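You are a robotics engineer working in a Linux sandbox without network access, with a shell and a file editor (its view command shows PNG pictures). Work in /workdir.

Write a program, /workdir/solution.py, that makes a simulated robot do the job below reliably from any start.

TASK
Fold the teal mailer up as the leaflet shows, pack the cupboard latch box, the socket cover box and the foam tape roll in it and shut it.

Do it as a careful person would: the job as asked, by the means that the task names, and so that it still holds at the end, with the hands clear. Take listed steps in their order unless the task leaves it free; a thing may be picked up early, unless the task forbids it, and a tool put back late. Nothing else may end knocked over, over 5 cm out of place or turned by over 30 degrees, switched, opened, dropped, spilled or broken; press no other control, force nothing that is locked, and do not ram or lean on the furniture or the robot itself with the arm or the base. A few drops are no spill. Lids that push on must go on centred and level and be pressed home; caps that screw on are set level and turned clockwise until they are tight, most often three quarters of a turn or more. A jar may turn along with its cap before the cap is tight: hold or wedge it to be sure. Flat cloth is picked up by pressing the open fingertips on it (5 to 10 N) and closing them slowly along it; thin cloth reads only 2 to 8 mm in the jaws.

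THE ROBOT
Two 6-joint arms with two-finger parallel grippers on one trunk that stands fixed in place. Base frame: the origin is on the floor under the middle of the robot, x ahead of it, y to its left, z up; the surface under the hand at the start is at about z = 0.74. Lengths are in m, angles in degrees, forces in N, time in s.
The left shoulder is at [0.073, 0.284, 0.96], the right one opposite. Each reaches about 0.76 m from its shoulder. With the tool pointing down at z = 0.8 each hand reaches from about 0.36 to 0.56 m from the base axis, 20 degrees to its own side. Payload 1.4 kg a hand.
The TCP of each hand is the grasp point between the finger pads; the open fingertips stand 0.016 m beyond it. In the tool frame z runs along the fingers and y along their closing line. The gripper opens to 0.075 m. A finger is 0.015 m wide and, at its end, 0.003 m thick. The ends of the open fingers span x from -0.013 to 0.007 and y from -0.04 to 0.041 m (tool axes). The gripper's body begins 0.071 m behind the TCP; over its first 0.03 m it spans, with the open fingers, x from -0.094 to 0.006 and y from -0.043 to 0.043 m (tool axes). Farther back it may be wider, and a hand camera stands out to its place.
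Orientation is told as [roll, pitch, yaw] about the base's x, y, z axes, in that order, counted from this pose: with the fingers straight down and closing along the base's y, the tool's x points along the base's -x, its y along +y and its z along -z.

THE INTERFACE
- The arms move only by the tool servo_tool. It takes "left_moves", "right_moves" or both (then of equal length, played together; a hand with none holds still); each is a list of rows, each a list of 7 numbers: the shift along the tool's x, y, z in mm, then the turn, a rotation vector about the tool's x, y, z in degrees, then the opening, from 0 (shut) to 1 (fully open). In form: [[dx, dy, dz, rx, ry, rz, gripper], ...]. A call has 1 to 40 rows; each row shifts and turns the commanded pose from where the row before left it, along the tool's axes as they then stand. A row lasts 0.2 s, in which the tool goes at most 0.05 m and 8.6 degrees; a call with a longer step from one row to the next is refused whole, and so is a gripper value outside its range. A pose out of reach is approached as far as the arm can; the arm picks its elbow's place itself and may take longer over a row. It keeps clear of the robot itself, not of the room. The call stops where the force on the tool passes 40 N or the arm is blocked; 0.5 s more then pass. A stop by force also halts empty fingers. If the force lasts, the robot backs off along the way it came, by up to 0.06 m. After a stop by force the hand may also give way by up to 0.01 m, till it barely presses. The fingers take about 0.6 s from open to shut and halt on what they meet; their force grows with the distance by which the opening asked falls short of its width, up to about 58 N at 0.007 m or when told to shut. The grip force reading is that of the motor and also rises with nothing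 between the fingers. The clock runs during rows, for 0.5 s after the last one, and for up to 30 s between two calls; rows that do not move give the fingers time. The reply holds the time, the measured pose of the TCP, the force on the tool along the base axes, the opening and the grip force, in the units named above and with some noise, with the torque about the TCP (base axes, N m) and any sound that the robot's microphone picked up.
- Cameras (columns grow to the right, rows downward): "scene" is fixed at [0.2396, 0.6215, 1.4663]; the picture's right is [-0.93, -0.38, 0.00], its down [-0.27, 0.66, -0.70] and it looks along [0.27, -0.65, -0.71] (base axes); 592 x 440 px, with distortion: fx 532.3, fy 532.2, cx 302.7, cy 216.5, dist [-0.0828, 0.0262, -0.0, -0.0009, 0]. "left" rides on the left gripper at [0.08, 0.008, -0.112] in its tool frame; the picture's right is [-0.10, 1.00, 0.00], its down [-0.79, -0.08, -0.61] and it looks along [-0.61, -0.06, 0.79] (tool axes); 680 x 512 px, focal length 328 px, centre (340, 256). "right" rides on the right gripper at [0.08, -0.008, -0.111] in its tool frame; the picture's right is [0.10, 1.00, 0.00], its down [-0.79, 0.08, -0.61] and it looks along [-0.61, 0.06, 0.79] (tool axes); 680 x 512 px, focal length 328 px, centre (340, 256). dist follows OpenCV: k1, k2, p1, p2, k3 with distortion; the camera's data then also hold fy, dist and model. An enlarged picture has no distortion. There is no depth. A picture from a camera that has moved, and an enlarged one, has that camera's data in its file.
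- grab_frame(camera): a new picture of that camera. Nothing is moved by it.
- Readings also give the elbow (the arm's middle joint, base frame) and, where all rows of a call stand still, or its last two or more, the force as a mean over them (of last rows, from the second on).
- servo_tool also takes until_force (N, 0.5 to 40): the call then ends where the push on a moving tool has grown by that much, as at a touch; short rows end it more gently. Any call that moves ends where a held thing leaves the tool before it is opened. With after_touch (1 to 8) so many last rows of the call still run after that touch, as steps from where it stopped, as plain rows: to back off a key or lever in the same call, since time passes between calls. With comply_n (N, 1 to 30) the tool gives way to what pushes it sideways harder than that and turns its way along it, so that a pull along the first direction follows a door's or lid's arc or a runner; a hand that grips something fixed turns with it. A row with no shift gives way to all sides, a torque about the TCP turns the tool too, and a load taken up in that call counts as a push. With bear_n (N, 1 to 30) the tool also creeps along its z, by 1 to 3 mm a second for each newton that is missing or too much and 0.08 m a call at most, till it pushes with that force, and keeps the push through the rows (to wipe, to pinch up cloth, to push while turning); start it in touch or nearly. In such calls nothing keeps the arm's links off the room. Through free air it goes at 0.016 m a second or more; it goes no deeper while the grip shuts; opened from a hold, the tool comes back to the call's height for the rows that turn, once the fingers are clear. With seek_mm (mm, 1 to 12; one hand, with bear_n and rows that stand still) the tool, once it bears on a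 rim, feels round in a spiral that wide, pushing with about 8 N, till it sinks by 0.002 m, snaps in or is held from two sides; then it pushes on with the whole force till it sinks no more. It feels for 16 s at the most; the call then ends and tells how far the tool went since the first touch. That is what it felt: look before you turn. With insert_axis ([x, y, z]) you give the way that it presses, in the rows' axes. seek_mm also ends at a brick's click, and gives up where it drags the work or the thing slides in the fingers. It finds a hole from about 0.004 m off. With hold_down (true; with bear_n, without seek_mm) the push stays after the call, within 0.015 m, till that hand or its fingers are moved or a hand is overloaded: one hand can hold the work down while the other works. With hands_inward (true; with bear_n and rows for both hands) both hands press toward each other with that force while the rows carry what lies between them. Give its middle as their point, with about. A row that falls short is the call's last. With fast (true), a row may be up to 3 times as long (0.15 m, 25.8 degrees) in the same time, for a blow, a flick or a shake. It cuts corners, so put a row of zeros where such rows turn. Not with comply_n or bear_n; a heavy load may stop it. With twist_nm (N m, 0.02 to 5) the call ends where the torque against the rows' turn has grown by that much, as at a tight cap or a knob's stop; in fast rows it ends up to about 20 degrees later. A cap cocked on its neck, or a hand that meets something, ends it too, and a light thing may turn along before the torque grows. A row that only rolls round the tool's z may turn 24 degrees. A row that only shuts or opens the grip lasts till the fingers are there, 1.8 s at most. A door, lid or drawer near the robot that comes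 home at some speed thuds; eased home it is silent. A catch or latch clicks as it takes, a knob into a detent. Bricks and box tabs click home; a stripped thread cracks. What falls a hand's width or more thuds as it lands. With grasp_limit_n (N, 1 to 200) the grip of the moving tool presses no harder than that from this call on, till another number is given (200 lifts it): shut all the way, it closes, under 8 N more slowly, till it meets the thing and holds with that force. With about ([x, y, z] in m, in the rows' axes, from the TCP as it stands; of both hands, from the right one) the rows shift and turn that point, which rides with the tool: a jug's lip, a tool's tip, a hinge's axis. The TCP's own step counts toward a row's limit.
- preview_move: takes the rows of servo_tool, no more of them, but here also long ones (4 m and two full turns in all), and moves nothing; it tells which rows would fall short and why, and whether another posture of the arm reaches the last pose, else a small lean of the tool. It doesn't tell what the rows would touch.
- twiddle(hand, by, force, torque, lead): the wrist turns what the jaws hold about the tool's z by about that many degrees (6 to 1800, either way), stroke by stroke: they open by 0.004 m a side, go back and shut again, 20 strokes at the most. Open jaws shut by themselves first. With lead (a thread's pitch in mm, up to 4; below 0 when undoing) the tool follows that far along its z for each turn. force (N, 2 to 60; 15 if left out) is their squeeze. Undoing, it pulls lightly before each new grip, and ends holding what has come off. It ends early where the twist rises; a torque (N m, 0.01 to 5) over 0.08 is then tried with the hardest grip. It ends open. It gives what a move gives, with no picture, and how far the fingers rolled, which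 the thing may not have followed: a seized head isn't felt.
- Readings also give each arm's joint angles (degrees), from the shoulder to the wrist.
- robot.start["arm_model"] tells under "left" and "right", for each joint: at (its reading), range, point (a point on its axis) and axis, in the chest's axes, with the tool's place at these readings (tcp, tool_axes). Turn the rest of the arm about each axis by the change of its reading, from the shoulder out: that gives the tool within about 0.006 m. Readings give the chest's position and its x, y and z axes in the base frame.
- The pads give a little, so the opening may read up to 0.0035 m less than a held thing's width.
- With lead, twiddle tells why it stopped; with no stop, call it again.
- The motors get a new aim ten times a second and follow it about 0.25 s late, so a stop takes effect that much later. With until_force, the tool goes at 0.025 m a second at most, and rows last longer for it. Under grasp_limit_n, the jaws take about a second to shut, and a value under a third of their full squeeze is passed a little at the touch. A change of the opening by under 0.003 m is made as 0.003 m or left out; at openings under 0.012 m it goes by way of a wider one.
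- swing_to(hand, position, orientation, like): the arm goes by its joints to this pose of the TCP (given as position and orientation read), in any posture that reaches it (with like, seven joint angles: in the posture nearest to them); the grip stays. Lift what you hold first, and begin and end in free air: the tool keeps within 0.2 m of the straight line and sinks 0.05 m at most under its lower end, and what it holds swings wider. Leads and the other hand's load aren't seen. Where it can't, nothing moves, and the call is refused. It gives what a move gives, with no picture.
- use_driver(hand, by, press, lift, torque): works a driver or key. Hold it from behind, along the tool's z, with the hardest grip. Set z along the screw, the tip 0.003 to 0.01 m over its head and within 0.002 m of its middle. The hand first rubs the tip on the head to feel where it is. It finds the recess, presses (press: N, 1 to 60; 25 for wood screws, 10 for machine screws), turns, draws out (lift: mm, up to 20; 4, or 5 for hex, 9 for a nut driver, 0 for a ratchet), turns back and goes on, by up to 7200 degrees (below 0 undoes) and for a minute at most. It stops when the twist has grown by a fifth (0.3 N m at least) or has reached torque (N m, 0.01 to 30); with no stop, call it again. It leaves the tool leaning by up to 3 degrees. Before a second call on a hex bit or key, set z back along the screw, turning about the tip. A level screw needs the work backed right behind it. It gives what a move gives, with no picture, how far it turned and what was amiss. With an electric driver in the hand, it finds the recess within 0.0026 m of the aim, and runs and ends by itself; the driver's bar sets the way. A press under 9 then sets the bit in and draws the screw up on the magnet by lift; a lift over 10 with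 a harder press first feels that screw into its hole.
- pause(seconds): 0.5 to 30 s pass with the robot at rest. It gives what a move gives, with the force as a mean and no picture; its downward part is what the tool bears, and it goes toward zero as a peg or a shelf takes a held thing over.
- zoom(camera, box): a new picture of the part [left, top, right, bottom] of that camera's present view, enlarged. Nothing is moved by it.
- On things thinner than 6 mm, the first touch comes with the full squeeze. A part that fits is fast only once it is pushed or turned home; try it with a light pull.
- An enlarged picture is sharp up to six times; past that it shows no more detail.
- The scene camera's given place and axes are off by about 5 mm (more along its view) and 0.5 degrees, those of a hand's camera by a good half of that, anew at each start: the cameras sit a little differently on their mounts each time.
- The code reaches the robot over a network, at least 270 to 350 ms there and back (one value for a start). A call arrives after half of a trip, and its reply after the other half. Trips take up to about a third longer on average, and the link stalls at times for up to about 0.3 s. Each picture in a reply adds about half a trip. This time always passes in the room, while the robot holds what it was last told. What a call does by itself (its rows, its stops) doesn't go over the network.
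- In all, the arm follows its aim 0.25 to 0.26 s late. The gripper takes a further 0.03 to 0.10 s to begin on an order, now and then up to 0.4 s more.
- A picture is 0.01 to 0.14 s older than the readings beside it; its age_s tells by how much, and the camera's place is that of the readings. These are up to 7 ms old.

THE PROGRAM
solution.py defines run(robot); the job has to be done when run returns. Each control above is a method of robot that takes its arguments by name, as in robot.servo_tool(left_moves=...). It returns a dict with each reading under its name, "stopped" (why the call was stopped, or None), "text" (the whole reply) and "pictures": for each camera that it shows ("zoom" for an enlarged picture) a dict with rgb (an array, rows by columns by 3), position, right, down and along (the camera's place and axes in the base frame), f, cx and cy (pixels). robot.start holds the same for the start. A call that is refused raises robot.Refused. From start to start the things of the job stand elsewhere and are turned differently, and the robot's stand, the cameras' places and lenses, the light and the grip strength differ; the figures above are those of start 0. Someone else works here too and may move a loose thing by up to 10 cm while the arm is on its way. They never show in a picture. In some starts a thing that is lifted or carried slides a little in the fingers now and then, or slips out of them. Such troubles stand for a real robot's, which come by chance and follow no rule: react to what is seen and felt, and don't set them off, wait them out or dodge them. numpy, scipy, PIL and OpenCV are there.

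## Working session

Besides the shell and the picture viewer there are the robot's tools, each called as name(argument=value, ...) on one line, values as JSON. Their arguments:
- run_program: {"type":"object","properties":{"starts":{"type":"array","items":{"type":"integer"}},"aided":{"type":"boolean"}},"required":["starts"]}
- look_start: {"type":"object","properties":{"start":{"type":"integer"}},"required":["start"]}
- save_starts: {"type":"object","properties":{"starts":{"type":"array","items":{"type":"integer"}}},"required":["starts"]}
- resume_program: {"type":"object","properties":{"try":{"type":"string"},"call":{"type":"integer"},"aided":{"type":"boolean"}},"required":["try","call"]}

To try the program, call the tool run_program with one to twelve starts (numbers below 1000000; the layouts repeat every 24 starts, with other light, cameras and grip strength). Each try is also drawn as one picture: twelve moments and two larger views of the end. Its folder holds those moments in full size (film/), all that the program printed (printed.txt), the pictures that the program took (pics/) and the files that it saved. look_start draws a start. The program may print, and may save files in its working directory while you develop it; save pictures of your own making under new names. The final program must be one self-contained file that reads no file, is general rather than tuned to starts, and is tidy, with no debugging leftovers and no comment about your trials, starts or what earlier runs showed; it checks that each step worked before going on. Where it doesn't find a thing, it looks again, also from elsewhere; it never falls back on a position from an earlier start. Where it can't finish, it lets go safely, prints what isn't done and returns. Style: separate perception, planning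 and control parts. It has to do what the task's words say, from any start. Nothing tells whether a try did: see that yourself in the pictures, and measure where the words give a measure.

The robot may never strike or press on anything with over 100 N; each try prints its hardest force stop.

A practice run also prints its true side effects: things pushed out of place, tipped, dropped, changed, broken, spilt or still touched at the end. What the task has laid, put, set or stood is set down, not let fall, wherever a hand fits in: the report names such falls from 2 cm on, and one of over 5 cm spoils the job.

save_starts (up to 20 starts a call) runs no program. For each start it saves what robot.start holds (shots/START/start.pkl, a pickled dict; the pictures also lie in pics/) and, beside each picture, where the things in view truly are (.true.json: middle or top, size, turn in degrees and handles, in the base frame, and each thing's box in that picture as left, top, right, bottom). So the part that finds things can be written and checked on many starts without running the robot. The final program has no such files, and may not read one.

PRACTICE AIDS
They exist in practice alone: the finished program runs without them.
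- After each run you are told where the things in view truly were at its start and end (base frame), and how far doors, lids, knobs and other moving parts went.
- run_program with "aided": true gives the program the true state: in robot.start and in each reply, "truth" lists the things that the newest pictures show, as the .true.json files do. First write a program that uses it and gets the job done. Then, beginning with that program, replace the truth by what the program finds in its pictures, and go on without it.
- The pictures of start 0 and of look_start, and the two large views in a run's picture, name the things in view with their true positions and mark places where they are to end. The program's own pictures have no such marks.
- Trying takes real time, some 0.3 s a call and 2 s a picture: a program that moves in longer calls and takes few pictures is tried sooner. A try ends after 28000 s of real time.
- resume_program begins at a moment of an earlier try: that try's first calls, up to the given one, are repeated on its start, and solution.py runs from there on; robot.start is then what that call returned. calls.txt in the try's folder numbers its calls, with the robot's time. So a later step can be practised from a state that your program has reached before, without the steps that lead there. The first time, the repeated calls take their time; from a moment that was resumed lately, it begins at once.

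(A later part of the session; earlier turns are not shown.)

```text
truly, parts that move: teal mailer right front ear turns from 90 (shut) to 0 (open) degrees: -0 at the start, -25 to 164.5 on the way, 89.6 at the end; teal mailer left front ear turns from 90 (shut) to 0 (open) degrees: -0 at the start, -25 to 166.4 on the way, 90 at the end; teal mailer front wall turns from 90 (shut) to 0 (open) degrees: -0 at the start, -0 to 147.3 on the way, 89.4 at the end; teal mailer left wall top turns from 90 (shut) to 0 (open) degrees: 0 at the start, -0.1 to 93.5 on the way, 92.9 at the end; teal mailer left outer wall turns from 90 (shut) to 0 (open) degrees: -0 at the start, -1 to 90.3 on the way, 89.7 at the end; teal mailer right outer wall turns from 90 (shut) to 0 (open) degrees: -0 at the start, -0 to 90.1 on the way, 89.6 at the end; teal mailer left inner wall turns from 90 (shut) to 0 (open) degrees: 0 at the start, -0.1 to 112.1 on the way, 86.5 at the end; teal mailer right wall top turns from 90 (shut) to 0 (open) degrees: 0 at the start, -0.1 to 90.8 on the way, 90 at the end
The mailer is folded, packed and shut.

start 157: the program ran to its end; ended at 1294 s after 786 calls; force stops 0; side effects: none; picture: runs/083_start157/film.png
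truly, at the start (base frame, m): teal mailer middle [0.295, -0.092, 0.741], turned -68.0 degrees; cupboard latch box middle [0.534, 0.312, 0.749], turned -70.0 degrees; teal mailer inside top [0.298, -0.091, 0.743], turned -68.0 degrees; socket cover box middle [0.541, -0.24, 0.748], turned 52.0 degrees; foam tape roll middle [0.257, -0.365, 0.748], turned 143.0 degrees; teal mailer left outer wall middle [0.246, 0.028, 0.741], turned to -0.0 degrees (shut 90.0, open 0.0); teal mailer right outer wall middle [0.343, -0.213, 0.741], turned to -0.0 degrees (shut 90.0, open 0.0); teal mailer right wall top middle [0.358, -0.25, 0.741], turned to 0.0 degrees (shut 90.0, open 0.0); teal mailer left back ear middle [0.334, 0.047, 0.741], turned to 0.0 degrees (shut 90.0, open 0.0); teal mailer left wall top middle [0.231, 0.065, 0.741], turned to 0.0 degrees (shut 90.0, open 0.0); teal mailer right front ear middle [0.255, -0.231, 0.741], turned to -0.0 degrees (shut 90.0, open 0.0); teal mailer right inner wall middle [0.373, -0.286, 0.741], turned to 0.0 degrees (shut 90.0, open 0.0); teal mailer left inner wall middle [0.216, 0.101, 0.741], turned to 0.0 degrees (shut 90.0, open 0.0); teal mailer right back ear middle [0.42, -0.165, 0.741], turned to 0.0 degrees (shut 90.0, open 0.0); teal mailer left front ear middle [0.169, -0.02, 0.741], turned to -0.0 degrees (shut 90.0, open 0.0); teal mailer back wall middle [0.379, -0.058, 0.741], turned to -0.0 degrees (shut 90.0, open 0.0)
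truly, at the end (base frame, m): teal mailer middle [0.395, 0.0, 0.741], turned -89.0 degrees; socket cover box middle [0.395, -0.002, 0.769], turned 89.0 degrees; foam tape roll middle [0.393, 0.004, 0.786], turned -126.0 degrees; teal mailer left wall top middle [0.394, 0.091, 0.814], turned to 91.8 degrees (shut 90.0, open 0.0); teal mailer right wall top middle [0.396, -0.09, 0.815], turned to 89.1 degrees (shut 90.0, open 0.0); teal mailer right front ear middle [0.366, -0.09, 0.777], turned to 89.5 degrees (shut 90.0, open 0.0); teal mailer left outer wall middle [0.394, 0.094, 0.778], turned to 89.7 degrees (shut 90.0, open 0.0); teal mailer left front ear middle [0.364, 0.09, 0.777], turned to 90.0 degrees (shut 90.0, open 0.0); teal mailer right outer wall middle [0.396, -0.093, 0.778], turned to 89.6 degrees (shut 90.0, open 0.0); teal mailer right inner wall middle [0.396, -0.086, 0.779], turned to 90.4 degrees (shut 90.0, open 0.0); teal mailer left lid wing middle [0.396, 0.079, 0.786], turned to 98.0 degrees (shut 90.0, open 0.0); teal mailer right lid wing middle [0.398, -0.078, 0.786], turned to 97.6 degrees (shut 90.0, open 0.0); teal mailer lid middle [0.395, 0.0, 0.813], turned to 90.7 degrees (shut 90.0, open 0.0); teal mailer tuck flap middle [0.344, 0.0, 0.778], turned to 89.0 degrees (shut 90.0, open 0.0); teal mailer front wall middle [0.341, 0.0, 0.778], turned to 89.3 degrees (shut 90.0, open 0.0); teal mailer back wall middle [0.448, 0.001, 0.778], turned to 91.0 degrees (shut 90.0, open 0.0)
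truly, parts that move: teal mailer left outer wall turns from 90 (shut) to 0 (open) degrees: -0 at the start, -0 to 90.3 on the way, 89.7 at the end; teal mailer right outer wall turns from 90 (shut) to 0 (open) degrees: -0 at the start, -0 to 90.3 on the way, 89.6 at the end; teal mailer right wall top turns from 90 (shut) to 0 (open) degrees: 0 at the start, -0.1 to 90 on the way, 89.1 at the end; teal mailer left back ear turns from 90 (shut) to 0 (open) degrees: 0 at the start, -21.4 to 165.3 on the way, 90.1 at the end; teal mailer left wall top turns from 90 (shut) to 0 (open) degrees: 0 at the start, 0 to 92.6 on the way, 91.8 at the end; teal mailer right front ear turns from 90 (shut) to 0 (open) degrees: -0 at the start, -23 to 164 on the way, 89.5 at the end; teal mailer right inner wall turns from 90 (shut) to 0 (open) degrees: 0 at the start, 0 to 111.5 on the way, 90.4 at the end; teal mailer left inner wall turns from 90 (shut) to 0 (open) degrees: 0 at the start, 0 to 111.7 on the way, 87.6 at the end
The mailer is folded, packed and shut.

start 158: the program ran to its end; ended at 1150 s after 746 calls; force stops 1, the hardest at 40 N; side effects: none; picture: runs/083_start158/film.png
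truly, at the start (base frame, m): teal mailer middle [0.277, -0.155, 0.741], turned -106.0 degrees; cupboard latch box middle [0.423, 0.257, 0.749], turned 126.0 degrees; teal mailer inside top [0.281, -0.156, 0.743], turned -106.0 degrees; socket cover box middle [0.523, -0.365, 0.748], turned -102.0 degrees; foam tape roll middle [0.561, -0.473, 0.748], turned -120.0 degrees; teal mailer left front ear middle [0.223, -0.021, 0.741], turned to -0.0 degrees (shut 90.0, open 0.0); teal mailer left outer wall middle [0.313, -0.031, 0.741], turned to -0.0 degrees (shut 90.0, open 0.0); teal mailer left wall top middle [0.324, 0.008, 0.741], turned to 0.0 degrees (shut 90.0, open 0.0); teal mailer right back ear middle [0.33, -0.29, 0.741], turned to 0.0 degrees (shut 90.0, open 0.0); teal mailer right lid wing middle [0.418, -0.31, 0.741], turned to 0.0 degrees (shut 90.0, open 0.0); teal mailer left inner wall middle [0.335, 0.045, 0.741], turned to 0.0 degrees (shut 90.0, open 0.0); teal mailer front wall middle [0.19, -0.13, 0.741], turned to -0.0 degrees (shut 90.0, open 0.0); teal mailer left back ear middle [0.394, -0.071, 0.741], turned to 0.0 degrees (shut 90.0, open 0.0); teal mailer right wall top middle [0.229, -0.318, 0.741], turned to 0.0 degrees (shut 90.0, open 0.0); teal mailer right inner wall middle [0.218, -0.356, 0.741], turned to 0.0 degrees (shut 90.0, open 0.0); teal mailer right outer wall middle [0.24, -0.28, 0.741], turned to -0.0 degrees (shut 90.0, open 0.0)
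truly, at the end (base frame, m): teal mailer middle [0.407, -0.001, 0.741], turned -90.0 degrees; socket cover box middle [0.406, 0.0, 0.769], turned -91.0 degrees; foam tape roll middle [0.407, -0.002, 0.786], turned -120.0 degrees; teal mailer left wall top middle [0.406, 0.09, 0.814], turned to 93.3 degrees (shut 90.0, open 0.0); teal mailer right wall top middle [0.407, -0.091, 0.815], turned to 90.2 degrees (shut 90.0, open 0.0); teal mailer left front ear middle [0.376, 0.089, 0.777], turned to 90.0 degrees (shut 90.0, open 0.0); teal mailer left outer wall middle [0.406, 0.093, 0.778], turned to 89.7 degrees (shut 90.0, open 0.0); teal mailer right front ear middle [0.377, -0.091, 0.777], turned to 89.5 degrees (shut 90.0, open 0.0); teal mailer right outer wall middle [0.407, -0.094, 0.778], turned to 89.6 degrees (shut 90.0, open 0.0); teal mailer left inner wall middle [0.406, 0.086, 0.778], turned to 86.2 degrees (shut 90.0, open 0.0); teal mailer right inner wall middle [0.407, -0.087, 0.779], turned to 89.3 degrees (shut 90.0, open 0.0); teal mailer left lid wing middle [0.408, 0.077, 0.786], turned to 99.2 degrees (shut 90.0, open 0.0); teal mailer right lid wing middle [0.409, -0.079, 0.786], turned to 97.8 degrees (shut 90.0, open 0.0); teal mailer lid middle [0.407, -0.001, 0.812], turned to 91.5 degrees (shut 90.0, open 0.0); teal mailer front wall middle [0.352, -0.001, 0.778], turned to 89.4 degrees (shut 90.0, open 0.0); teal mailer tuck flap middle [0.355, -0.001, 0.777], turned to 88.2 degrees (shut 90.0, open 0.0)
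truly, parts that move: teal mailer left front ear turns from 90 (shut) to 0 (open) degrees: -0 at the start, -28.5 to 164.4 on the way, 90 at the end; teal mailer left outer wall turns from 90 (shut) to 0 (open) degrees: -0 at the start, -0 to 90.3 on the way, 89.7 at the end; teal mailer left wall top turns from 90 (shut) to 0 (open) degrees: 0 at the start, -0.1 to 94.3 on the way, 93.3 at the end; teal mailer right back ear turns from 90 (shut) to 0 (open) degrees: 0 at the start, -18.8 to 159.9 on the way, 89.5 at the end; teal mailer right lid wing turns from 90 (shut) to 0 (open) degrees: 0 at the start, 0 to 164.6 on the way, 97.8 at the end; teal mailer left inner wall turns from 90 (shut) to 0 (open) degrees: 0 at the start, 0 to 107.9 on the way, 86.2 at the end; teal mailer front wall turns from 90 (shut) to 0 (open) degrees: -0 at the start, -0 to 148.8 on the way, 89.4 at the end; teal mailer left back ear turns from 90 (shut) to 0 (open) degrees: 0 at the start, -18.8 to 168.9 on the way, 90 at the end
The mailer is folded, packed and shut.

start 159: the program ran to its end; ended at 1176 s after 756 calls; force stops 2, the hardest at 40 N; side effects: kit covers on the floor; kit covers was dropped, not set down; picture: runs/083_start159/film.png
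truly, at the start (base frame, m): teal mailer middle [0.385, 0.077, 0.741], turned -90.0 degrees; cupboard latch box middle [0.397, 0.43, 0.749], turned -92.0 degrees; teal mailer inside top [0.389, 0.077, 0.743], turned -90.0 degrees; socket cover box middle [0.492, -0.209, 0.748], turned 85.0 degrees; foam tape roll middle [0.298, -0.207, 0.748], turned 57.0 degrees; teal mailer right front ear middle [0.297, -0.037, 0.741], turned to -0.0 degrees (shut 90.0, open 0.0); teal mailer right wall top middle [0.386, -0.093, 0.741], turned to 0.0 degrees (shut 90.0, open 0.0); teal mailer right inner wall middle [0.386, -0.132, 0.741], turned to 0.0 degrees (shut 90.0, open 0.0); teal mailer right outer wall middle [0.386, -0.053, 0.741], turned to -0.0 degrees (shut 90.0, open 0.0); teal mailer left front ear middle [0.296, 0.191, 0.741], turned to -0.0 degrees (shut 90.0, open 0.0); teal mailer right back ear middle [0.475, -0.037, 0.741], turned to 0.0 degrees (shut 90.0, open 0.0); teal mailer left outer wall middle [0.385, 0.207, 0.741], turned to -0.0 degrees (shut 90.0, open 0.0); teal mailer left wall top middle [0.385, 0.247, 0.741], turned to 0.0 degrees (shut 90.0, open 0.0); teal mailer front wall middle [0.295, 0.077, 0.741], turned to -0.0 degrees (shut 90.0, open 0.0); teal mailer left inner wall middle [0.385, 0.286, 0.741], turned to 0.0 degrees (shut 90.0, open 0.0); teal mailer left back ear middle [0.474, 0.191, 0.741], turned to 0.0 degrees (shut 90.0, open 0.0)
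truly, at the end (base frame, m): teal mailer middle [0.402, 0.0, 0.741], turned -89.0 degrees; cupboard latch box middle [0.401, -0.003, 0.752], turned 91.0 degrees; teal mailer inside top [0.406, 0.0, 0.743], turned -89.0 degrees; foam tape roll middle [0.388, -0.489, 0.748], turned 57.0 degrees; teal mailer left lid wing middle [0.457, 0.11, 0.866], turned to 0.1 degrees (shut 90.0, open 0.0); teal mailer right lid wing middle [0.462, -0.108, 0.866], turned to 0.0 degrees (shut 90.0, open 0.0); teal mailer left wall top middle [0.4, 0.09, 0.814], turned to 92.8 degrees (shut 90.0, open 0.0); teal mailer right wall top middle [0.404, -0.09, 0.815], turned to 90.3 degrees (shut 90.0, open 0.0); teal mailer left outer wall middle [0.4, 0.093, 0.778], turned to 89.6 degrees (shut 90.0, open 0.0); teal mailer right front ear middle [0.373, -0.091, 0.777], turned to 89.5 degrees (shut 90.0, open 0.0); teal mailer right outer wall middle [0.404, -0.094, 0.778], turned to 89.6 degrees (shut 90.0, open 0.0); teal mailer right inner wall middle [0.404, -0.087, 0.779], turned to 89.1 degrees (shut 90.0, open 0.0); teal mailer right back ear middle [0.434, -0.09, 0.777], turned to 89.5 degrees (shut 90.0, open 0.0); teal mailer tuck flap middle [0.464, 0.001, 0.952], turned to -0.7 degrees (shut 90.0, open 0.0); teal mailer lid middle [0.459, 0.001, 0.867], turned to -2.3 degrees (shut 90.0, open 0.0); teal mailer front wall middle [0.347, -0.001, 0.778], turned to 89.1 degrees (shut 90.0, open 0.0)
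truly, parts that move: teal mailer right front ear turns from 90 (shut) to 0 (open) degrees: -0 at the start, -25.1 to 159.2 on the way, 89.5 at the end; teal mailer right wall top turns from 90 (shut) to 0 (open) degrees: 0 at the start, 0 to 90.3 on the way, 90.3 at the end; teal mailer right inner wall turns from 90 (shut) to 0 (open) degrees: 0 at the start, 0 to 110.4 on the way, 89.1 at the end; teal mailer right outer wall turns from 90 (shut) to 0 (open) degrees: -0 at the start, -0 to 90.3 on the way, 89.6 at the end; teal mailer left front ear turns from 90 (shut) to 0 (open) degrees: -0 at the start, -25.1 to 166.1 on the way, 89.5 at the end; teal mailer right back ear turns from 90 (shut) to 0 (open) degrees: 0 at the start, -21.3 to 158.6 on the way, 89.5 at the end; teal mailer left outer wall turns from 90 (shut) to 0 (open) degrees: -0 at the start, -0 to 90.3 on the way, 89.6 at the end; teal mailer left wall top turns from 90 (shut) to 0 (open) degrees: 0 at the start, -0.2 to 93.1 on the way, 92.8 at the end
Stopped: the socket cover box is not to be seen. Not done: pack the things; fold the tuck flap; fold the lid's wings; shut the lid.

start 160: the program ran to its end; ended at 1254 s after 783 calls; force stops 1, the hardest at 40 N; side effects: none; picture: runs/083_start160/film.png
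truly, at the start (base frame, m): teal mailer middle [0.389, 0.067, 0.741], turned -105.0 degrees; cupboard latch box middle [0.292, 0.468, 0.749], turned -136.0 degrees; teal mailer inside top [0.393, 0.066, 0.743], turned -105.0 degrees; socket cover box middle [0.429, -0.329, 0.748], turned -26.0 degrees; foam tape roll middle [0.421, -0.164, 0.748], turned 29.0 degrees; teal mailer left front ear middle [0.334, 0.2, 0.741], turned to -0.0 degrees (shut 90.0, open 0.0); teal mailer left outer wall middle [0.424, 0.192, 0.741], turned to -0.0 degrees (shut 90.0, open 0.0); teal mailer left wall top middle [0.434, 0.231, 0.741], turned to 0.0 degrees (shut 90.0, open 0.0); teal mailer front wall middle [0.302, 0.091, 0.741], turned to -0.0 degrees (shut 90.0, open 0.0); teal mailer left inner wall middle [0.445, 0.268, 0.741], turned to 0.0 degrees (shut 90.0, open 0.0); teal mailer right inner wall middle [0.333, -0.135, 0.741], turned to 0.0 degrees (shut 90.0, open 0.0); teal mailer left back ear middle [0.505, 0.153, 0.741], turned to 0.0 degrees (shut 90.0, open 0.0); teal mailer right wall top middle [0.344, -0.097, 0.741], turned to 0.0 degrees (shut 90.0, open 0.0); teal mailer right outer wall middle [0.354, -0.058, 0.741], turned to -0.0 degrees (shut 90.0, open 0.0); teal mailer back wall middle [0.476, 0.043, 0.741], turned to -0.0 degrees (shut 90.0, open 0.0); teal mailer right front ear middle [0.273, -0.019, 0.741], turned to -0.0 degrees (shut 90.0, open 0.0)
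truly, at the end (base frame, m): teal mailer middle [0.401, 0.002, 0.741], turned -90.0 degrees; socket cover box middle [0.399, 0.003, 0.769], turned 89.0 degrees; foam tape roll middle [0.404, -0.001, 0.786], turned 119.0 degrees; teal mailer left wall top middle [0.401, 0.092, 0.814], turned to 93.5 degrees (shut 90.0, open 0.0); teal mailer right wall top middle [0.401, -0.089, 0.815], turned to 88.9 degrees (shut 90.0, open 0.0); teal mailer left front ear middle [0.37, 0.091, 0.777], turned to 90.0 degrees (shut 90.0, open 0.0); teal mailer left outer wall middle [0.401, 0.095, 0.778], turned to 89.7 degrees (shut 90.0, open 0.0); teal mailer right front ear middle [0.37, -0.089, 0.777], turned to 89.5 degrees (shut 90.0, open 0.0); teal mailer right outer wall middle [0.401, -0.092, 0.778], turned to 89.6 degrees (shut 90.0, open 0.0); teal mailer right inner wall middle [0.401, -0.085, 0.779], turned to 90.5 degrees (shut 90.0, open 0.0); teal mailer left lid wing middle [0.402, 0.08, 0.787], turned to 98.2 degrees (shut 90.0, open 0.0); teal mailer right lid wing middle [0.402, -0.076, 0.787], turned to 98.6 degrees (shut 90.0, open 0.0); teal mailer lid middle [0.401, 0.002, 0.814], turned to 89.7 degrees (shut 90.0, open 0.0); teal mailer tuck flap middle [0.349, 0.002, 0.78], turned to 90.0 degrees (shut 90.0, open 0.0); teal mailer front wall middle [0.346, 0.002, 0.778], turned to 89.3 degrees (shut 90.0, open 0.0); teal mailer back wall middle [0.454, 0.002, 0.778], turned to 91.0 degrees (shut 90.0, open 0.0)
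truly, parts that move: teal mailer left front ear turns from 90 (shut) to 0 (open) degrees: -0 at the start, -24.8 to 164.5 on the way, 90 at the end; teal mailer left outer wall turns from 90 (shut) to 0 (open) degrees: -0 at the start, -0 to 90.3 on the way, 89.7 at the end; teal mailer left wall top turns from 90 (shut) to 0 (open) degrees: 0 at the start, -0.2 to 93.9 on the way, 93.5 at the end; teal mailer front wall turns from 90 (shut) to 0 (open) degrees: -0 at the start, -0 to 147.2 on the way, 89.3 at the end; teal mailer left inner wall turns from 90 (shut) to 0 (open) degrees: 0 at the start, -0.1 to 110 on the way, 85.9 at the end; teal mailer right inner wall turns from 90 (shut) to 0 (open) degrees: 0 at the start, -0.1 to 109.9 on the way, 90.5 at the end; teal mailer left back ear turns from 90 (shut) to 0 (open) degrees: 0 at the start, -21.5 to 165.4 on the way, 90 at the end; teal mailer right wall top turns from 90 (shut) to 0 (open) degrees: 0 at the start, -0.1 to 89.7 on the way, 88.9 at the end
The mailer is folded, packed and shut.

start 161: the program ran to its end; ended at 1199 s after 788 calls; force stops 2, the hardest at 41 N; side effects: none; picture: runs/083_start161/film.png
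truly, at the start (base frame, m): teal mailer middle [0.455, -0.011, 0.741], turned 125.0 degrees; cupboard latch box middle [0.441, 0.298, 0.749], turned -16.0 degrees; teal mailer inside top [0.452, -0.013, 0.743], turned 125.0 degrees; socket cover box middle [0.23, -0.325, 0.748], turned -100.0 degrees; foam tape roll middle [0.525, -0.406, 0.748], turned 116.0 degrees; teal mailer right wall top middle [0.358, 0.129, 0.741], turned to 0.0 degrees (shut 90.0, open 0.0); teal mailer right outer wall middle [0.381, 0.096, 0.741], turned to -0.0 degrees (shut 90.0, open 0.0); teal mailer right inner wall middle [0.336, 0.161, 0.741], turned to 0.0 degrees (shut 90.0, open 0.0); teal mailer right back ear middle [0.317, 0.032, 0.741], turned to 0.0 degrees (shut 90.0, open 0.0); teal mailer left lid wing middle [0.37, -0.202, 0.741], turned to 0.0 degrees (shut 90.0, open 0.0); teal mailer lid middle [0.308, -0.113, 0.741], turned to -0.0 degrees (shut 90.0, open 0.0); teal mailer right front ear middle [0.463, 0.134, 0.741], turned to -0.0 degrees (shut 90.0, open 0.0); teal mailer tuck flap middle [0.238, -0.162, 0.741], turned to -0.0 degrees (shut 90.0, open 0.0); teal mailer right lid wing middle [0.246, -0.023, 0.741], turned to 0.0 degrees (shut 90.0, open 0.0); teal mailer left back ear middle [0.447, -0.155, 0.741], turned to 0.0 degrees (shut 90.0, open 0.0); teal mailer back wall middle [0.381, -0.062, 0.741], turned to -0.0 degrees (shut 90.0, open 0.0)
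truly, at the end (base frame, m): teal mailer middle [0.4, 0.008, 0.741], turned -90.0 degrees; cupboard latch box middle [0.403, 0.004, 0.752], turned -91.0 degrees; socket cover box middle [0.401, 0.009, 0.769], turned -91.0 degrees; foam tape roll middle [0.401, 0.011, 0.786], turned -153.0 degrees; teal mailer left wall top middle [0.399, 0.098, 0.814], turned to 91.8 degrees (shut 90.0, open 0.0); teal mailer right wall top middle [0.401, -0.082, 0.814], turned to 91.8 degrees (shut 90.0, open 0.0); teal mailer left front ear middle [0.369, 0.097, 0.777], turned to 90.0 degrees (shut 90.0, open 0.0); teal mailer left outer wall middle [0.399, 0.101, 0.778], turned to 89.7 degrees (shut 90.0, open 0.0); teal mailer left inner wall middle [0.399, 0.094, 0.778], turned to 87.7 degrees (shut 90.0, open 0.0); teal mailer left lid wing middle [0.401, 0.086, 0.787], turned to 98.2 degrees (shut 90.0, open 0.0); teal mailer right front ear middle [0.371, -0.083, 0.777], turned to 89.5 degrees (shut 90.0, open 0.0); teal mailer right outer wall middle [0.401, -0.086, 0.778], turned to 89.6 degrees (shut 90.0, open 0.0); teal mailer right inner wall middle [0.401, -0.079, 0.778], turned to 87.6 degrees (shut 90.0, open 0.0); teal mailer right lid wing middle [0.402, -0.07, 0.787], turned to 98.6 degrees (shut 90.0, open 0.0); teal mailer right back ear middle [0.43, -0.082, 0.776], turned to 89.5 degrees (shut 90.0, open 0.0); teal mailer lid middle [0.4, 0.008, 0.814], turned to 89.5 degrees (shut 90.0, open 0.0)
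truly, parts that move: teal mailer right wall top turns from 90 (shut) to 0 (open) degrees: 0 at the start, -0.1 to 93 on the way, 91.8 at the end; teal mailer right outer wall turns from 90 (shut) to 0 (open) degrees: -0 at the start, -0 to 90.3 on the way, 89.6 at the end; teal mailer right inner wall turns from 90 (shut) to 0 (open) degrees: 0 at the start, -0.1 to 111.5 on the way, 87.6 at the end; teal mailer right back ear turns from 90 (shut) to 0 (open) degrees: 0 at the start, -23.2 to 161.6 on the way, 89.5 at the end; teal mailer left lid wing turns from 90 (shut) to 0 (open) degrees: 0 at the start, 0 to 165.5 on the way, 98.2 at the end; teal mailer lid turns from 90 (shut) to 0 (open) degrees: -0 at the start, -13.7 to 89.6 on the way, 89.5 at the end; teal mailer right front ear turns from 90 (shut) to 0 (open) degrees: -0 at the start, -22 to 164.5 on the way, 89.5 at the end; teal mailer tuck flap turns from 90 (shut) to 0 (open) degrees: -0 at the start, -2.3 to 114.3 on the way, 90.2 at the end
The mailer is folded, packed and shut.

start 162: the program ran to its end; ended at 1253 s after 772 calls; force stops 1, the hardest at 40 N; side effects: none; picture: runs/083_start162/film.png
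truly, at the start (base frame, m): teal mailer middle [0.444, -0.109, 0.741], turned -37.0 degrees; cupboard latch box middle [0.356, 0.271, 0.749], turned 126.0 degrees; teal mailer inside top [0.446, -0.105, 0.743], turned -37.0 degrees; socket cover box middle [0.597, -0.399, 0.748], turned -68.0 degrees; foam tape roll middle [0.366, -0.325, 0.748], turned 133.0 degrees; teal mailer left inner wall middle [0.277, 0.018, 0.741], turned to 0.0 degrees (shut 90.0, open 0.0); teal mailer left wall top middle [0.308, -0.006, 0.741], turned to 0.0 degrees (shut 90.0, open 0.0); teal mailer front wall middle [0.389, -0.18, 0.741], turned to 0.0 degrees (shut 90.0, open 0.0); teal mailer left outer wall middle [0.34, -0.03, 0.741], turned to -0.0 degrees (shut 90.0, open 0.0); teal mailer right front ear middle [0.481, -0.248, 0.741], turned to -0.0 degrees (shut 90.0, open 0.0); teal mailer left back ear middle [0.406, 0.031, 0.741], turned to 0.0 degrees (shut 90.0, open 0.0); teal mailer left front ear middle [0.299, -0.111, 0.741], turned to -0.0 degrees (shut 90.0, open 0.0); teal mailer left lid wing middle [0.464, 0.1, 0.741], turned to 0.0 degrees (shut 90.0, open 0.0); teal mailer right outer wall middle [0.547, -0.187, 0.741], turned to -0.0 degrees (shut 90.0, open 0.0); teal mailer back wall middle [0.498, -0.036, 0.741], turned to -0.0 degrees (shut 90.0, open 0.0); teal mailer right wall top middle [0.579, -0.211, 0.741], turned to 0.0 degrees (shut 90.0, open 0.0)
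truly, at the end (base frame, m): teal mailer middle [0.41, 0.001, 0.741], turned -91.0 degrees; socket cover box middle [0.411, 0.0, 0.769], turned 89.0 degrees; foam tape roll middle [0.411, 0.0, 0.786], turned -168.0 degrees; teal mailer left wall top middle [0.411, 0.091, 0.815], turned to 90.1 degrees (shut 90.0, open 0.0); teal mailer right wall top middle [0.409, -0.09, 0.815], turned to 89.6 degrees (shut 90.0, open 0.0); teal mailer left front ear middle [0.381, 0.091, 0.777], turned to 90.0 degrees (shut 90.0, open 0.0); teal mailer left outer wall middle [0.411, 0.094, 0.778], turned to 89.6 degrees (shut 90.0, open 0.0); teal mailer right front ear middle [0.379, -0.089, 0.777], turned to 89.7 degrees (shut 90.0, open 0.0); teal mailer right outer wall middle [0.409, -0.093, 0.778], turned to 89.6 degrees (shut 90.0, open 0.0); teal mailer left lid wing middle [0.412, 0.078, 0.789], turned to 99.2 degrees (shut 90.0, open 0.0); teal mailer right inner wall middle [0.409, -0.086, 0.779], turned to 89.9 degrees (shut 90.0, open 0.0); teal mailer right lid wing middle [0.41, -0.078, 0.789], turned to 98.1 degrees (shut 90.0, open 0.0); teal mailer lid middle [0.411, 0.001, 0.816], turned to 87.5 degrees (shut 90.0, open 0.0); teal mailer tuck flap middle [0.359, 0.001, 0.784], turned to 92.1 degrees (shut 90.0, open 0.0); teal mailer front wall middle [0.356, 0.001, 0.778], turned to 89.4 degrees (shut 90.0, open 0.0); teal mailer back wall middle [0.464, 0.0, 0.778], turned to 90.9 degrees (shut 90.0, open 0.0)
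truly, parts that move: teal mailer left inner wall turns from 90 (shut) to 0 (open) degrees: 0 at the start, -0.2 to 110.4 on the way, 89.4 at the end; teal mailer left wall top turns from 90 (shut) to 0 (open) degrees: 0 at the start, -0.2 to 91.6 on the way, 90.1 at the end; teal mailer front wall turns from 90 (shut) to 0 (open) degrees: 0 at the start, 0 to 146.1 on the way, 89.4 at the end; teal mailer left outer wall turns from 90 (shut) to 0 (open) degrees: -0 at the start, -0.7 to 90.4 on the way, 89.6 at the end; teal mailer right front ear turns from 90 (shut) to 0 (open) degrees: -0 at the start, -21.6 to 163.6 on the way, 89.7 at the end; teal mailer left back ear turns from 90 (shut) to 0 (open) degrees: 0 at the start, -20.5 to 168 on the way, 89.7 at the end; teal mailer left front ear turns from 90 (shut) to 0 (open) degrees: -0 at the start, -21.6 to 164.7 on the way, 90 at the end; teal mailer left lid wing turns from 90 (shut) to 0 (open) degrees: 0 at the start, 0 to 168 on the way, 99.2 at the end
The mailer is folded, packed and shut.

start 163: the program ran to its end; ended at 1183 s after 762 calls; force stops 0; side effects: none; picture: runs/083_start163/film.png
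truly, at the start (base frame, m): teal mailer middle [0.366, -0.061, 0.741], turned -89.0 degrees; cupboard latch box middle [0.443, 0.407, 0.749], turned 26.0 degrees; teal mailer inside top [0.37, -0.061, 0.743], turned -89.0 degrees; socket cover box middle [0.634, -0.245, 0.748], turned -51.0 degrees; foam tape roll middle [0.496, -0.354, 0.748], turned -69.0 degrees; teal mailer left outer wall middle [0.364, 0.069, 0.741], turned to -0.0 degrees (shut 90.0, open 0.0); teal mailer left wall top middle [0.363, 0.109, 0.741], turned to 0.0 degrees (shut 90.0, open 0.0); teal mailer left front ear middle [0.275, 0.051, 0.741], turned to -0.0 degrees (shut 90.0, open 0.0); teal mailer left inner wall middle [0.363, 0.148, 0.741], turned to 0.0 degrees (shut 90.0, open 0.0); teal mailer left back ear middle [0.453, 0.054, 0.741], turned to 0.0 degrees (shut 90.0, open 0.0); teal mailer right front ear middle [0.279, -0.177, 0.741], turned to -0.0 degrees (shut 90.0, open 0.0); teal mailer front wall middle [0.276, -0.063, 0.741], turned to -0.0 degrees (shut 90.0, open 0.0); teal mailer right outer wall middle [0.368, -0.191, 0.741], turned to -0.0 degrees (shut 90.0, open 0.0); teal mailer right wall top middle [0.369, -0.231, 0.741], turned to 0.0 degrees (shut 90.0, open 0.0); teal mailer right inner wall middle [0.37, -0.27, 0.741], turned to 0.0 degrees (shut 90.0, open 0.0); teal mailer back wall middle [0.457, -0.06, 0.741], turned to -0.0 degrees (shut 90.0, open 0.0)
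truly, at the end (base frame, m): teal mailer middle [0.403, 0.003, 0.741], turned -90.0 degrees; cupboard latch box middle [0.401, -0.003, 0.752], turned -91.0 degrees; socket cover box middle [0.404, -0.002, 0.769], turned 85.0 degrees; foam tape roll middle [0.406, 0.0, 0.786], turned 20.0 degrees; teal mailer left wall top middle [0.404, 0.093, 0.815], turned to 90.2 degrees (shut 90.0, open 0.0); teal mailer right wall top middle [0.402, -0.087, 0.815], turned to 88.4 degrees (shut 90.0, open 0.0); teal mailer left front ear middle [0.373, 0.093, 0.777], turned to 90.0 degrees (shut 90.0, open 0.0); teal mailer left outer wall middle [0.404, 0.097, 0.778], turned to 89.7 degrees (shut 90.0, open 0.0); teal mailer right front ear middle [0.372, -0.087, 0.777], turned to 89.5 degrees (shut 90.0, open 0.0); teal mailer right outer wall middle [0.402, -0.09, 0.778], turned to 89.6 degrees (shut 90.0, open 0.0); teal mailer left lid wing middle [0.406, 0.081, 0.786], turned to 97.7 degrees (shut 90.0, open 0.0); teal mailer right inner wall middle [0.402, -0.083, 0.779], turned to 91.0 degrees (shut 90.0, open 0.0); teal mailer right lid wing middle [0.404, -0.075, 0.786], turned to 98.9 degrees (shut 90.0, open 0.0); teal mailer right back ear middle [0.432, -0.087, 0.776], turned to 89.5 degrees (shut 90.0, open 0.0); teal mailer lid middle [0.403, 0.003, 0.812], turned to 91.4 degrees (shut 90.0, open 0.0); teal mailer front wall middle [0.349, 0.003, 0.778], turned to 89.4 degrees (shut 90.0, open 0.0)
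truly, parts that move: teal mailer left outer wall turns from 90 (shut) to 0 (open) degrees: -0 at the start, -0 to 90.3 on the way, 89.7 at the end; teal mailer left wall top turns from 90 (shut) to 0 (open) degrees: 0 at the start, -0.1 to 91 on the way, 90.2 at the end; teal mailer left front ear turns from 90 (shut) to 0 (open) degrees: -0 at the start, -19.4 to 167.1 on the way, 90 at the end; teal mailer left inner wall turns from 90 (shut) to 0 (open) degrees: 0 at the start, 0 to 110.1 on the way, 89.2 at the end; teal mailer left back ear turns from 90 (shut) to 0 (open) degrees: 0 at the start, -14.2 to 158.6 on the way, 90 at the end; teal mailer right front ear turns from 90 (shut) to 0 (open) degrees: -0 at the start, -19.4 to 163.3 on the way, 89.5 at the end; teal mailer front wall turns from 90 (shut) to 0 (open) degrees: -0 at the start, -0 to 145.2 on the way, 89.4 at the end; teal mailer right outer wall turns from 90 (shut) to 0 (open) degrees: -0 at the start, -0 to 90.1 on the way, 89.6 at the end
The mailer is folded, packed and shut.

start 164: the program ran to its end; ended at 1215 s after 758 calls; force stops 2, the hardest at 40 N; side effects: none; picture: runs/083_start164/film.png
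truly, at the start (base frame, m): teal mailer middle [0.362, -0.197, 0.741], turned -69.0 degrees; cupboard latch box middle [0.358, 0.239, 0.749], turned -91.0 degrees; teal mailer inside top [0.365, -0.196, 0.743], turned -69.0 degrees; socket cover box middle [0.318, -0.466, 0.748], turned -160.0 degrees; foam tape roll middle [0.447, -0.497, 0.748], turned -101.0 degrees; teal mailer left wall top middle [0.302, -0.038, 0.741], turned to 0.0 degrees (shut 90.0, open 0.0); teal mailer left inner wall middle [0.288, -0.002, 0.741], turned to 0.0 degrees (shut 90.0, open 0.0); teal mailer left outer wall middle [0.316, -0.076, 0.741], turned to -0.0 degrees (shut 90.0, open 0.0); teal mailer left front ear middle [0.238, -0.122, 0.741], turned to -0.0 degrees (shut 90.0, open 0.0); teal mailer left back ear middle [0.405, -0.059, 0.741], turned to 0.0 degrees (shut 90.0, open 0.0); teal mailer right front ear middle [0.319, -0.335, 0.741], turned to -0.0 degrees (shut 90.0, open 0.0); teal mailer front wall middle [0.277, -0.229, 0.741], turned to -0.0 degrees (shut 90.0, open 0.0); teal mailer left lid wing middle [0.49, -0.032, 0.741], turned to 0.0 degrees (shut 90.0, open 0.0); teal mailer back wall middle [0.446, -0.165, 0.741], turned to -0.0 degrees (shut 90.0, open 0.0); teal mailer right outer wall middle [0.408, -0.319, 0.741], turned to -0.0 degrees (shut 90.0, open 0.0); teal mailer right wall top middle [0.422, -0.356, 0.741], turned to 0.0 degrees (shut 90.0, open 0.0)
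truly, at the end (base frame, m): teal mailer middle [0.399, -0.005, 0.741], turned -90.0 degrees; cupboard latch box middle [0.398, -0.008, 0.752], turned 91.0 degrees; socket cover box middle [0.398, -0.006, 0.769], turned -90.0 degrees; foam tape roll middle [0.401, -0.007, 0.786], turned -40.0 degrees; teal mailer right wall top middle [0.398, -0.095, 0.814], turned to 91.9 degrees (shut 90.0, open 0.0); teal mailer left wall top middle [0.399, 0.085, 0.815], turned to 88.0 degrees (shut 90.0, open 0.0); teal mailer right outer wall middle [0.398, -0.098, 0.778], turned to 89.6 degrees (shut 90.0, open 0.0); teal mailer right inner wall middle [0.398, -0.091, 0.778], turned to 87.5 degrees (shut 90.0, open 0.0); teal mailer left front ear middle [0.369, 0.085, 0.777], turned to 90.0 degrees (shut 90.0, open 0.0); teal mailer left outer wall middle [0.399, 0.089, 0.778], turned to 89.7 degrees (shut 90.0, open 0.0); teal mailer right lid wing middle [0.4, -0.083, 0.786], turned to 98.4 degrees (shut 90.0, open 0.0); teal mailer right back ear middle [0.427, -0.095, 0.776], turned to 89.8 degrees (shut 90.0, open 0.0); teal mailer left lid wing middle [0.401, 0.073, 0.786], turned to 98.5 degrees (shut 90.0, open 0.0); teal mailer lid middle [0.399, -0.005, 0.812], turned to 91.4 degrees (shut 90.0, open 0.0); teal mailer front wall middle [0.344, -0.005, 0.778], turned to 89.4 degrees (shut 90.0, open 0.0); teal mailer tuck flap middle [0.347, -0.005, 0.777], turned to 88.2 degrees (shut 90.0, open 0.0)
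truly, parts that move: teal mailer left wall top turns from 90 (shut) to 0 (open) degrees: 0 at the start, -0.2 to 89.2 on the way, 88 at the end; teal mailer left inner wall turns from 90 (shut) to 0 (open) degrees: 0 at the start, -0.2 to 110.2 on the way, 91.4 at the end; teal mailer left outer wall turns from 90 (shut) to 0 (open) degrees: -0 at the start, -0 to 90.3 on the way, 89.7 at the end; teal mailer left front ear turns from 90 (shut) to 0 (open) degrees: -0 at the start, -23.8 to 165.9 on the way, 90 at the end; teal mailer left back ear turns from 90 (shut) to 0 (open) degrees: 0 at the start, -16.5 to 157.3 on the way, 90.1 at the end; teal mailer right front ear turns from 90 (shut) to 0 (open) degrees: -0 at the start, -23.8 to 163.5 on the way, 89.8 at the end; teal mailer front wall turns from 90 (shut) to 0 (open) degrees: -0 at the start, -0 to 146.9 on the way, 89.4 at the end; teal mailer left lid wing turns from 90 (shut) to 0 (open) degrees: 0 at the start, -0.1 to 165.8 on the way, 98.5 at the end
The mailer is folded, packed and shut.

start 165: the program ran to its end; ended at 1250 s after 810 calls; force stops 4, the hardest at 41 N; side effects: none; picture: runs/083_start165/film.png
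truly, at the start (base frame, m): teal mailer middle [0.361, -0.027, 0.741], turned -92.0 degrees; cupboard latch box middle [0.329, 0.377, 0.749], turned -160.0 degrees; teal mailer inside top [0.365, -0.027, 0.743], turned -92.0 degrees; socket cover box middle [0.497, -0.34, 0.748], turned -46.0 degrees; foam tape roll middle [0.24, -0.242, 0.748], turned -127.0 degrees; teal mailer left front ear middle [0.276, 0.09, 0.741], turned to -0.0 degrees (shut 90.0, open 0.0); teal mailer front wall middle [0.271, -0.024, 0.741], turned to -0.0 degrees (shut 90.0, open 0.0); teal mailer left outer wall middle [0.366, 0.103, 0.741], turned to -0.0 degrees (shut 90.0, open 0.0); teal mailer left wall top middle [0.367, 0.143, 0.741], turned to 0.0 degrees (shut 90.0, open 0.0); teal mailer left inner wall middle [0.368, 0.182, 0.741], turned to 0.0 degrees (shut 90.0, open 0.0); teal mailer left back ear middle [0.454, 0.084, 0.741], turned to 0.0 degrees (shut 90.0, open 0.0); teal mailer right inner wall middle [0.354, -0.236, 0.741], turned to 0.0 degrees (shut 90.0, open 0.0); teal mailer right wall top middle [0.355, -0.197, 0.741], turned to 0.0 degrees (shut 90.0, open 0.0); teal mailer back wall middle [0.452, -0.03, 0.741], turned to -0.0 degrees (shut 90.0, open 0.0); teal mailer right front ear middle [0.268, -0.138, 0.741], turned to -0.0 degrees (shut 90.0, open 0.0); teal mailer right outer wall middle [0.356, -0.157, 0.741], turned to -0.0 degrees (shut 90.0, open 0.0)
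truly, at the end (base frame, m): teal mailer middle [0.405, 0.003, 0.741], turned -91.0 degrees; cupboard latch box middle [0.406, 0.0, 0.752], turned 85.0 degrees; socket cover box middle [0.407, 0.004, 0.769], turned 89.0 degrees; foam tape roll middle [0.406, 0.004, 0.786], turned -98.0 degrees; teal mailer left wall top middle [0.406, 0.093, 0.814], turned to 92.3 degrees (shut 90.0, open 0.0); teal mailer right wall top middle [0.403, -0.087, 0.815], turned to 89.4 degrees (shut 90.0, open 0.0); teal mailer left front ear middle [0.376, 0.093, 0.777], turned to 90.0 degrees (shut 90.0, open 0.0); teal mailer left outer wall middle [0.407, 0.097, 0.778], turned to 89.7 degrees (shut 90.0, open 0.0); teal mailer right front ear middle [0.373, -0.087, 0.777], turned to 89.5 degrees (shut 90.0, open 0.0); teal mailer right outer wall middle [0.403, -0.091, 0.778], turned to 89.6 degrees (shut 90.0, open 0.0); teal mailer left lid wing middle [0.407, 0.081, 0.788], turned to 98.5 degrees (shut 90.0, open 0.0); teal mailer right inner wall middle [0.403, -0.083, 0.779], turned to 90.0 degrees (shut 90.0, open 0.0); teal mailer right lid wing middle [0.404, -0.074, 0.788], turned to 99.7 degrees (shut 90.0, open 0.0); teal mailer right back ear middle [0.433, -0.088, 0.776], turned to 89.5 degrees (shut 90.0, open 0.0); teal mailer lid middle [0.405, 0.003, 0.815], turned to 88.7 degrees (shut 90.0, open 0.0); teal mailer tuck flap middle [0.353, 0.004, 0.782], turned to 90.9 degrees (shut 90.0, open 0.0)
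truly, parts that move: teal mailer left front ear turns from 90 (shut) to 0 (open) degrees: -0 at the start, -19.3 to 165.5 on the way, 90 at the end; teal mailer front wall turns from 90 (shut) to 0 (open) degrees: -0 at the start, -0 to 145.2 on the way, 89.4 at the end; teal mailer left outer wall turns from 90 (shut) to 0 (open) degrees: -0 at the start, -0 to 90.3 on the way, 89.7 at the end; teal mailer left wall top turns from 90 (shut) to 0 (open) degrees: 0 at the start, 0 to 93.4 on the way, 92.3 at the end; teal mailer left inner wall turns from 90 (shut) to 0 (open) degrees: 0 at the start, -0.1 to 110.1 on the way, 87.2 at the end; teal mailer left back ear turns from 90 (shut) to 0 (open) degrees: 0 at the start, -23.5 to 162.1 on the way, 90 at the end; teal mailer right inner wall turns from 90 (shut) to 0 (open) degrees: 0 at the start, 0 to 110.2 on the way, 90 at the end; teal mailer right wall top turns from 90 (shut) to 0 (open) degrees: 0 at the start, -0.1 to 90.6 on the way, 89.4 at the end
The mailer is folded, packed and shut.
```

```bash
cd /workdir; ls runs/083_start159; cat runs/083_start159/printed.txt; head -c 600 runs/083_start159/calls.txt; echo; ls runs/083_start159/pics | grep png | wc -l; cat dev/m.py
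```

```text
calls.txt
film
film.png
pics
printed.txt
solution.py
Stopped: the socket cover box is not to be seen. Not done: pack the things; fold the tuck flap; fold the lid's wings; shut the lid.
1 0.2 s preview_move
2 1.6 s servo_tool
3 1.9 s preview_move
4 4.2 s servo_tool
5 4.5 s grab_frame
6 5.6 s preview_move
7 7.9 s servo_tool
8 8.3 s grab_frame
9 8.9 s preview_move
10 12.3 s servo_tool
11 12.7 s grab_frame
12 13.3 s preview_move
13 15.5 s servo_tool
14 15.8 s grab_frame
15 16.4 s preview_move
16 19.2 s servo_tool
17 19.6 s grab_frame
18 20.2 s preview_move
19 22.6 s servo_tool
20 22.9 s grab_frame
21 23.5 s preview_move
22 26.7 s servo_tool
23 27.0 s grab_frame
24 27.6 s preview_move
25 36.4 s servo_tool
26 36.7 s grab_frame
27 37.3 s preview_move
28 40.1 s servo_tool
29 40.5 s 
183
"""montage: python3 dev/m.py RUN cols scale name..."""
import sys,glob,os
from PIL import Image,ImageDraw
run=sys.argv[1]
run=sorted(glob.glob('runs/*'),key=lambda s:int(os.path.basename(s).split('_')[0]))[-1] if run=='-' else glob.glob(f'runs/{run}*')[0]
cols=int(sys.argv[2]); sc=float(sys.argv[3])
fs=[]
for n in sys.argv[4:]:
    if ':' in n:
        a,b=n.split(':'); al=sorted(glob.glob(f'{run}/pics/*.png'),key=lambda s:int(os.path.basename(s).split('_')[0])); fs+=al[int(a) if a else None:int(b) if b else None]
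    elif n.isdigit(): fs+=sorted(glob.glob(f'{run}/pics/{int(n):03d}_*.png'))
    else: fs+=sorted(glob.glob(f'{run}/{n}'))
ims=[Image.open(f).convert('RGB') for f in fs]
w=int(max(i.width for i in ims)*sc); h=int(max(i.height for i in ims)*sc)
out=Image.new('RGB',(w*cols,h*((len(ims)+cols-1)//cols)))
for k,(f,i) in enumerate(zip(fs,ims)):
    i=i.resize((int(i.width*sc),int(i.height*sc)),Image.LANCZOS).point(lambda v:int(255*(v/255)**0.75)); ImageDraw.Draw(i).text((3,3),os.path.basename(f)[:-4],fill='yellow'); out.paste(i,(w*(k%cols),h*(k//cols)))
out.save('dev/a.png'); print(run,len(fs))
```

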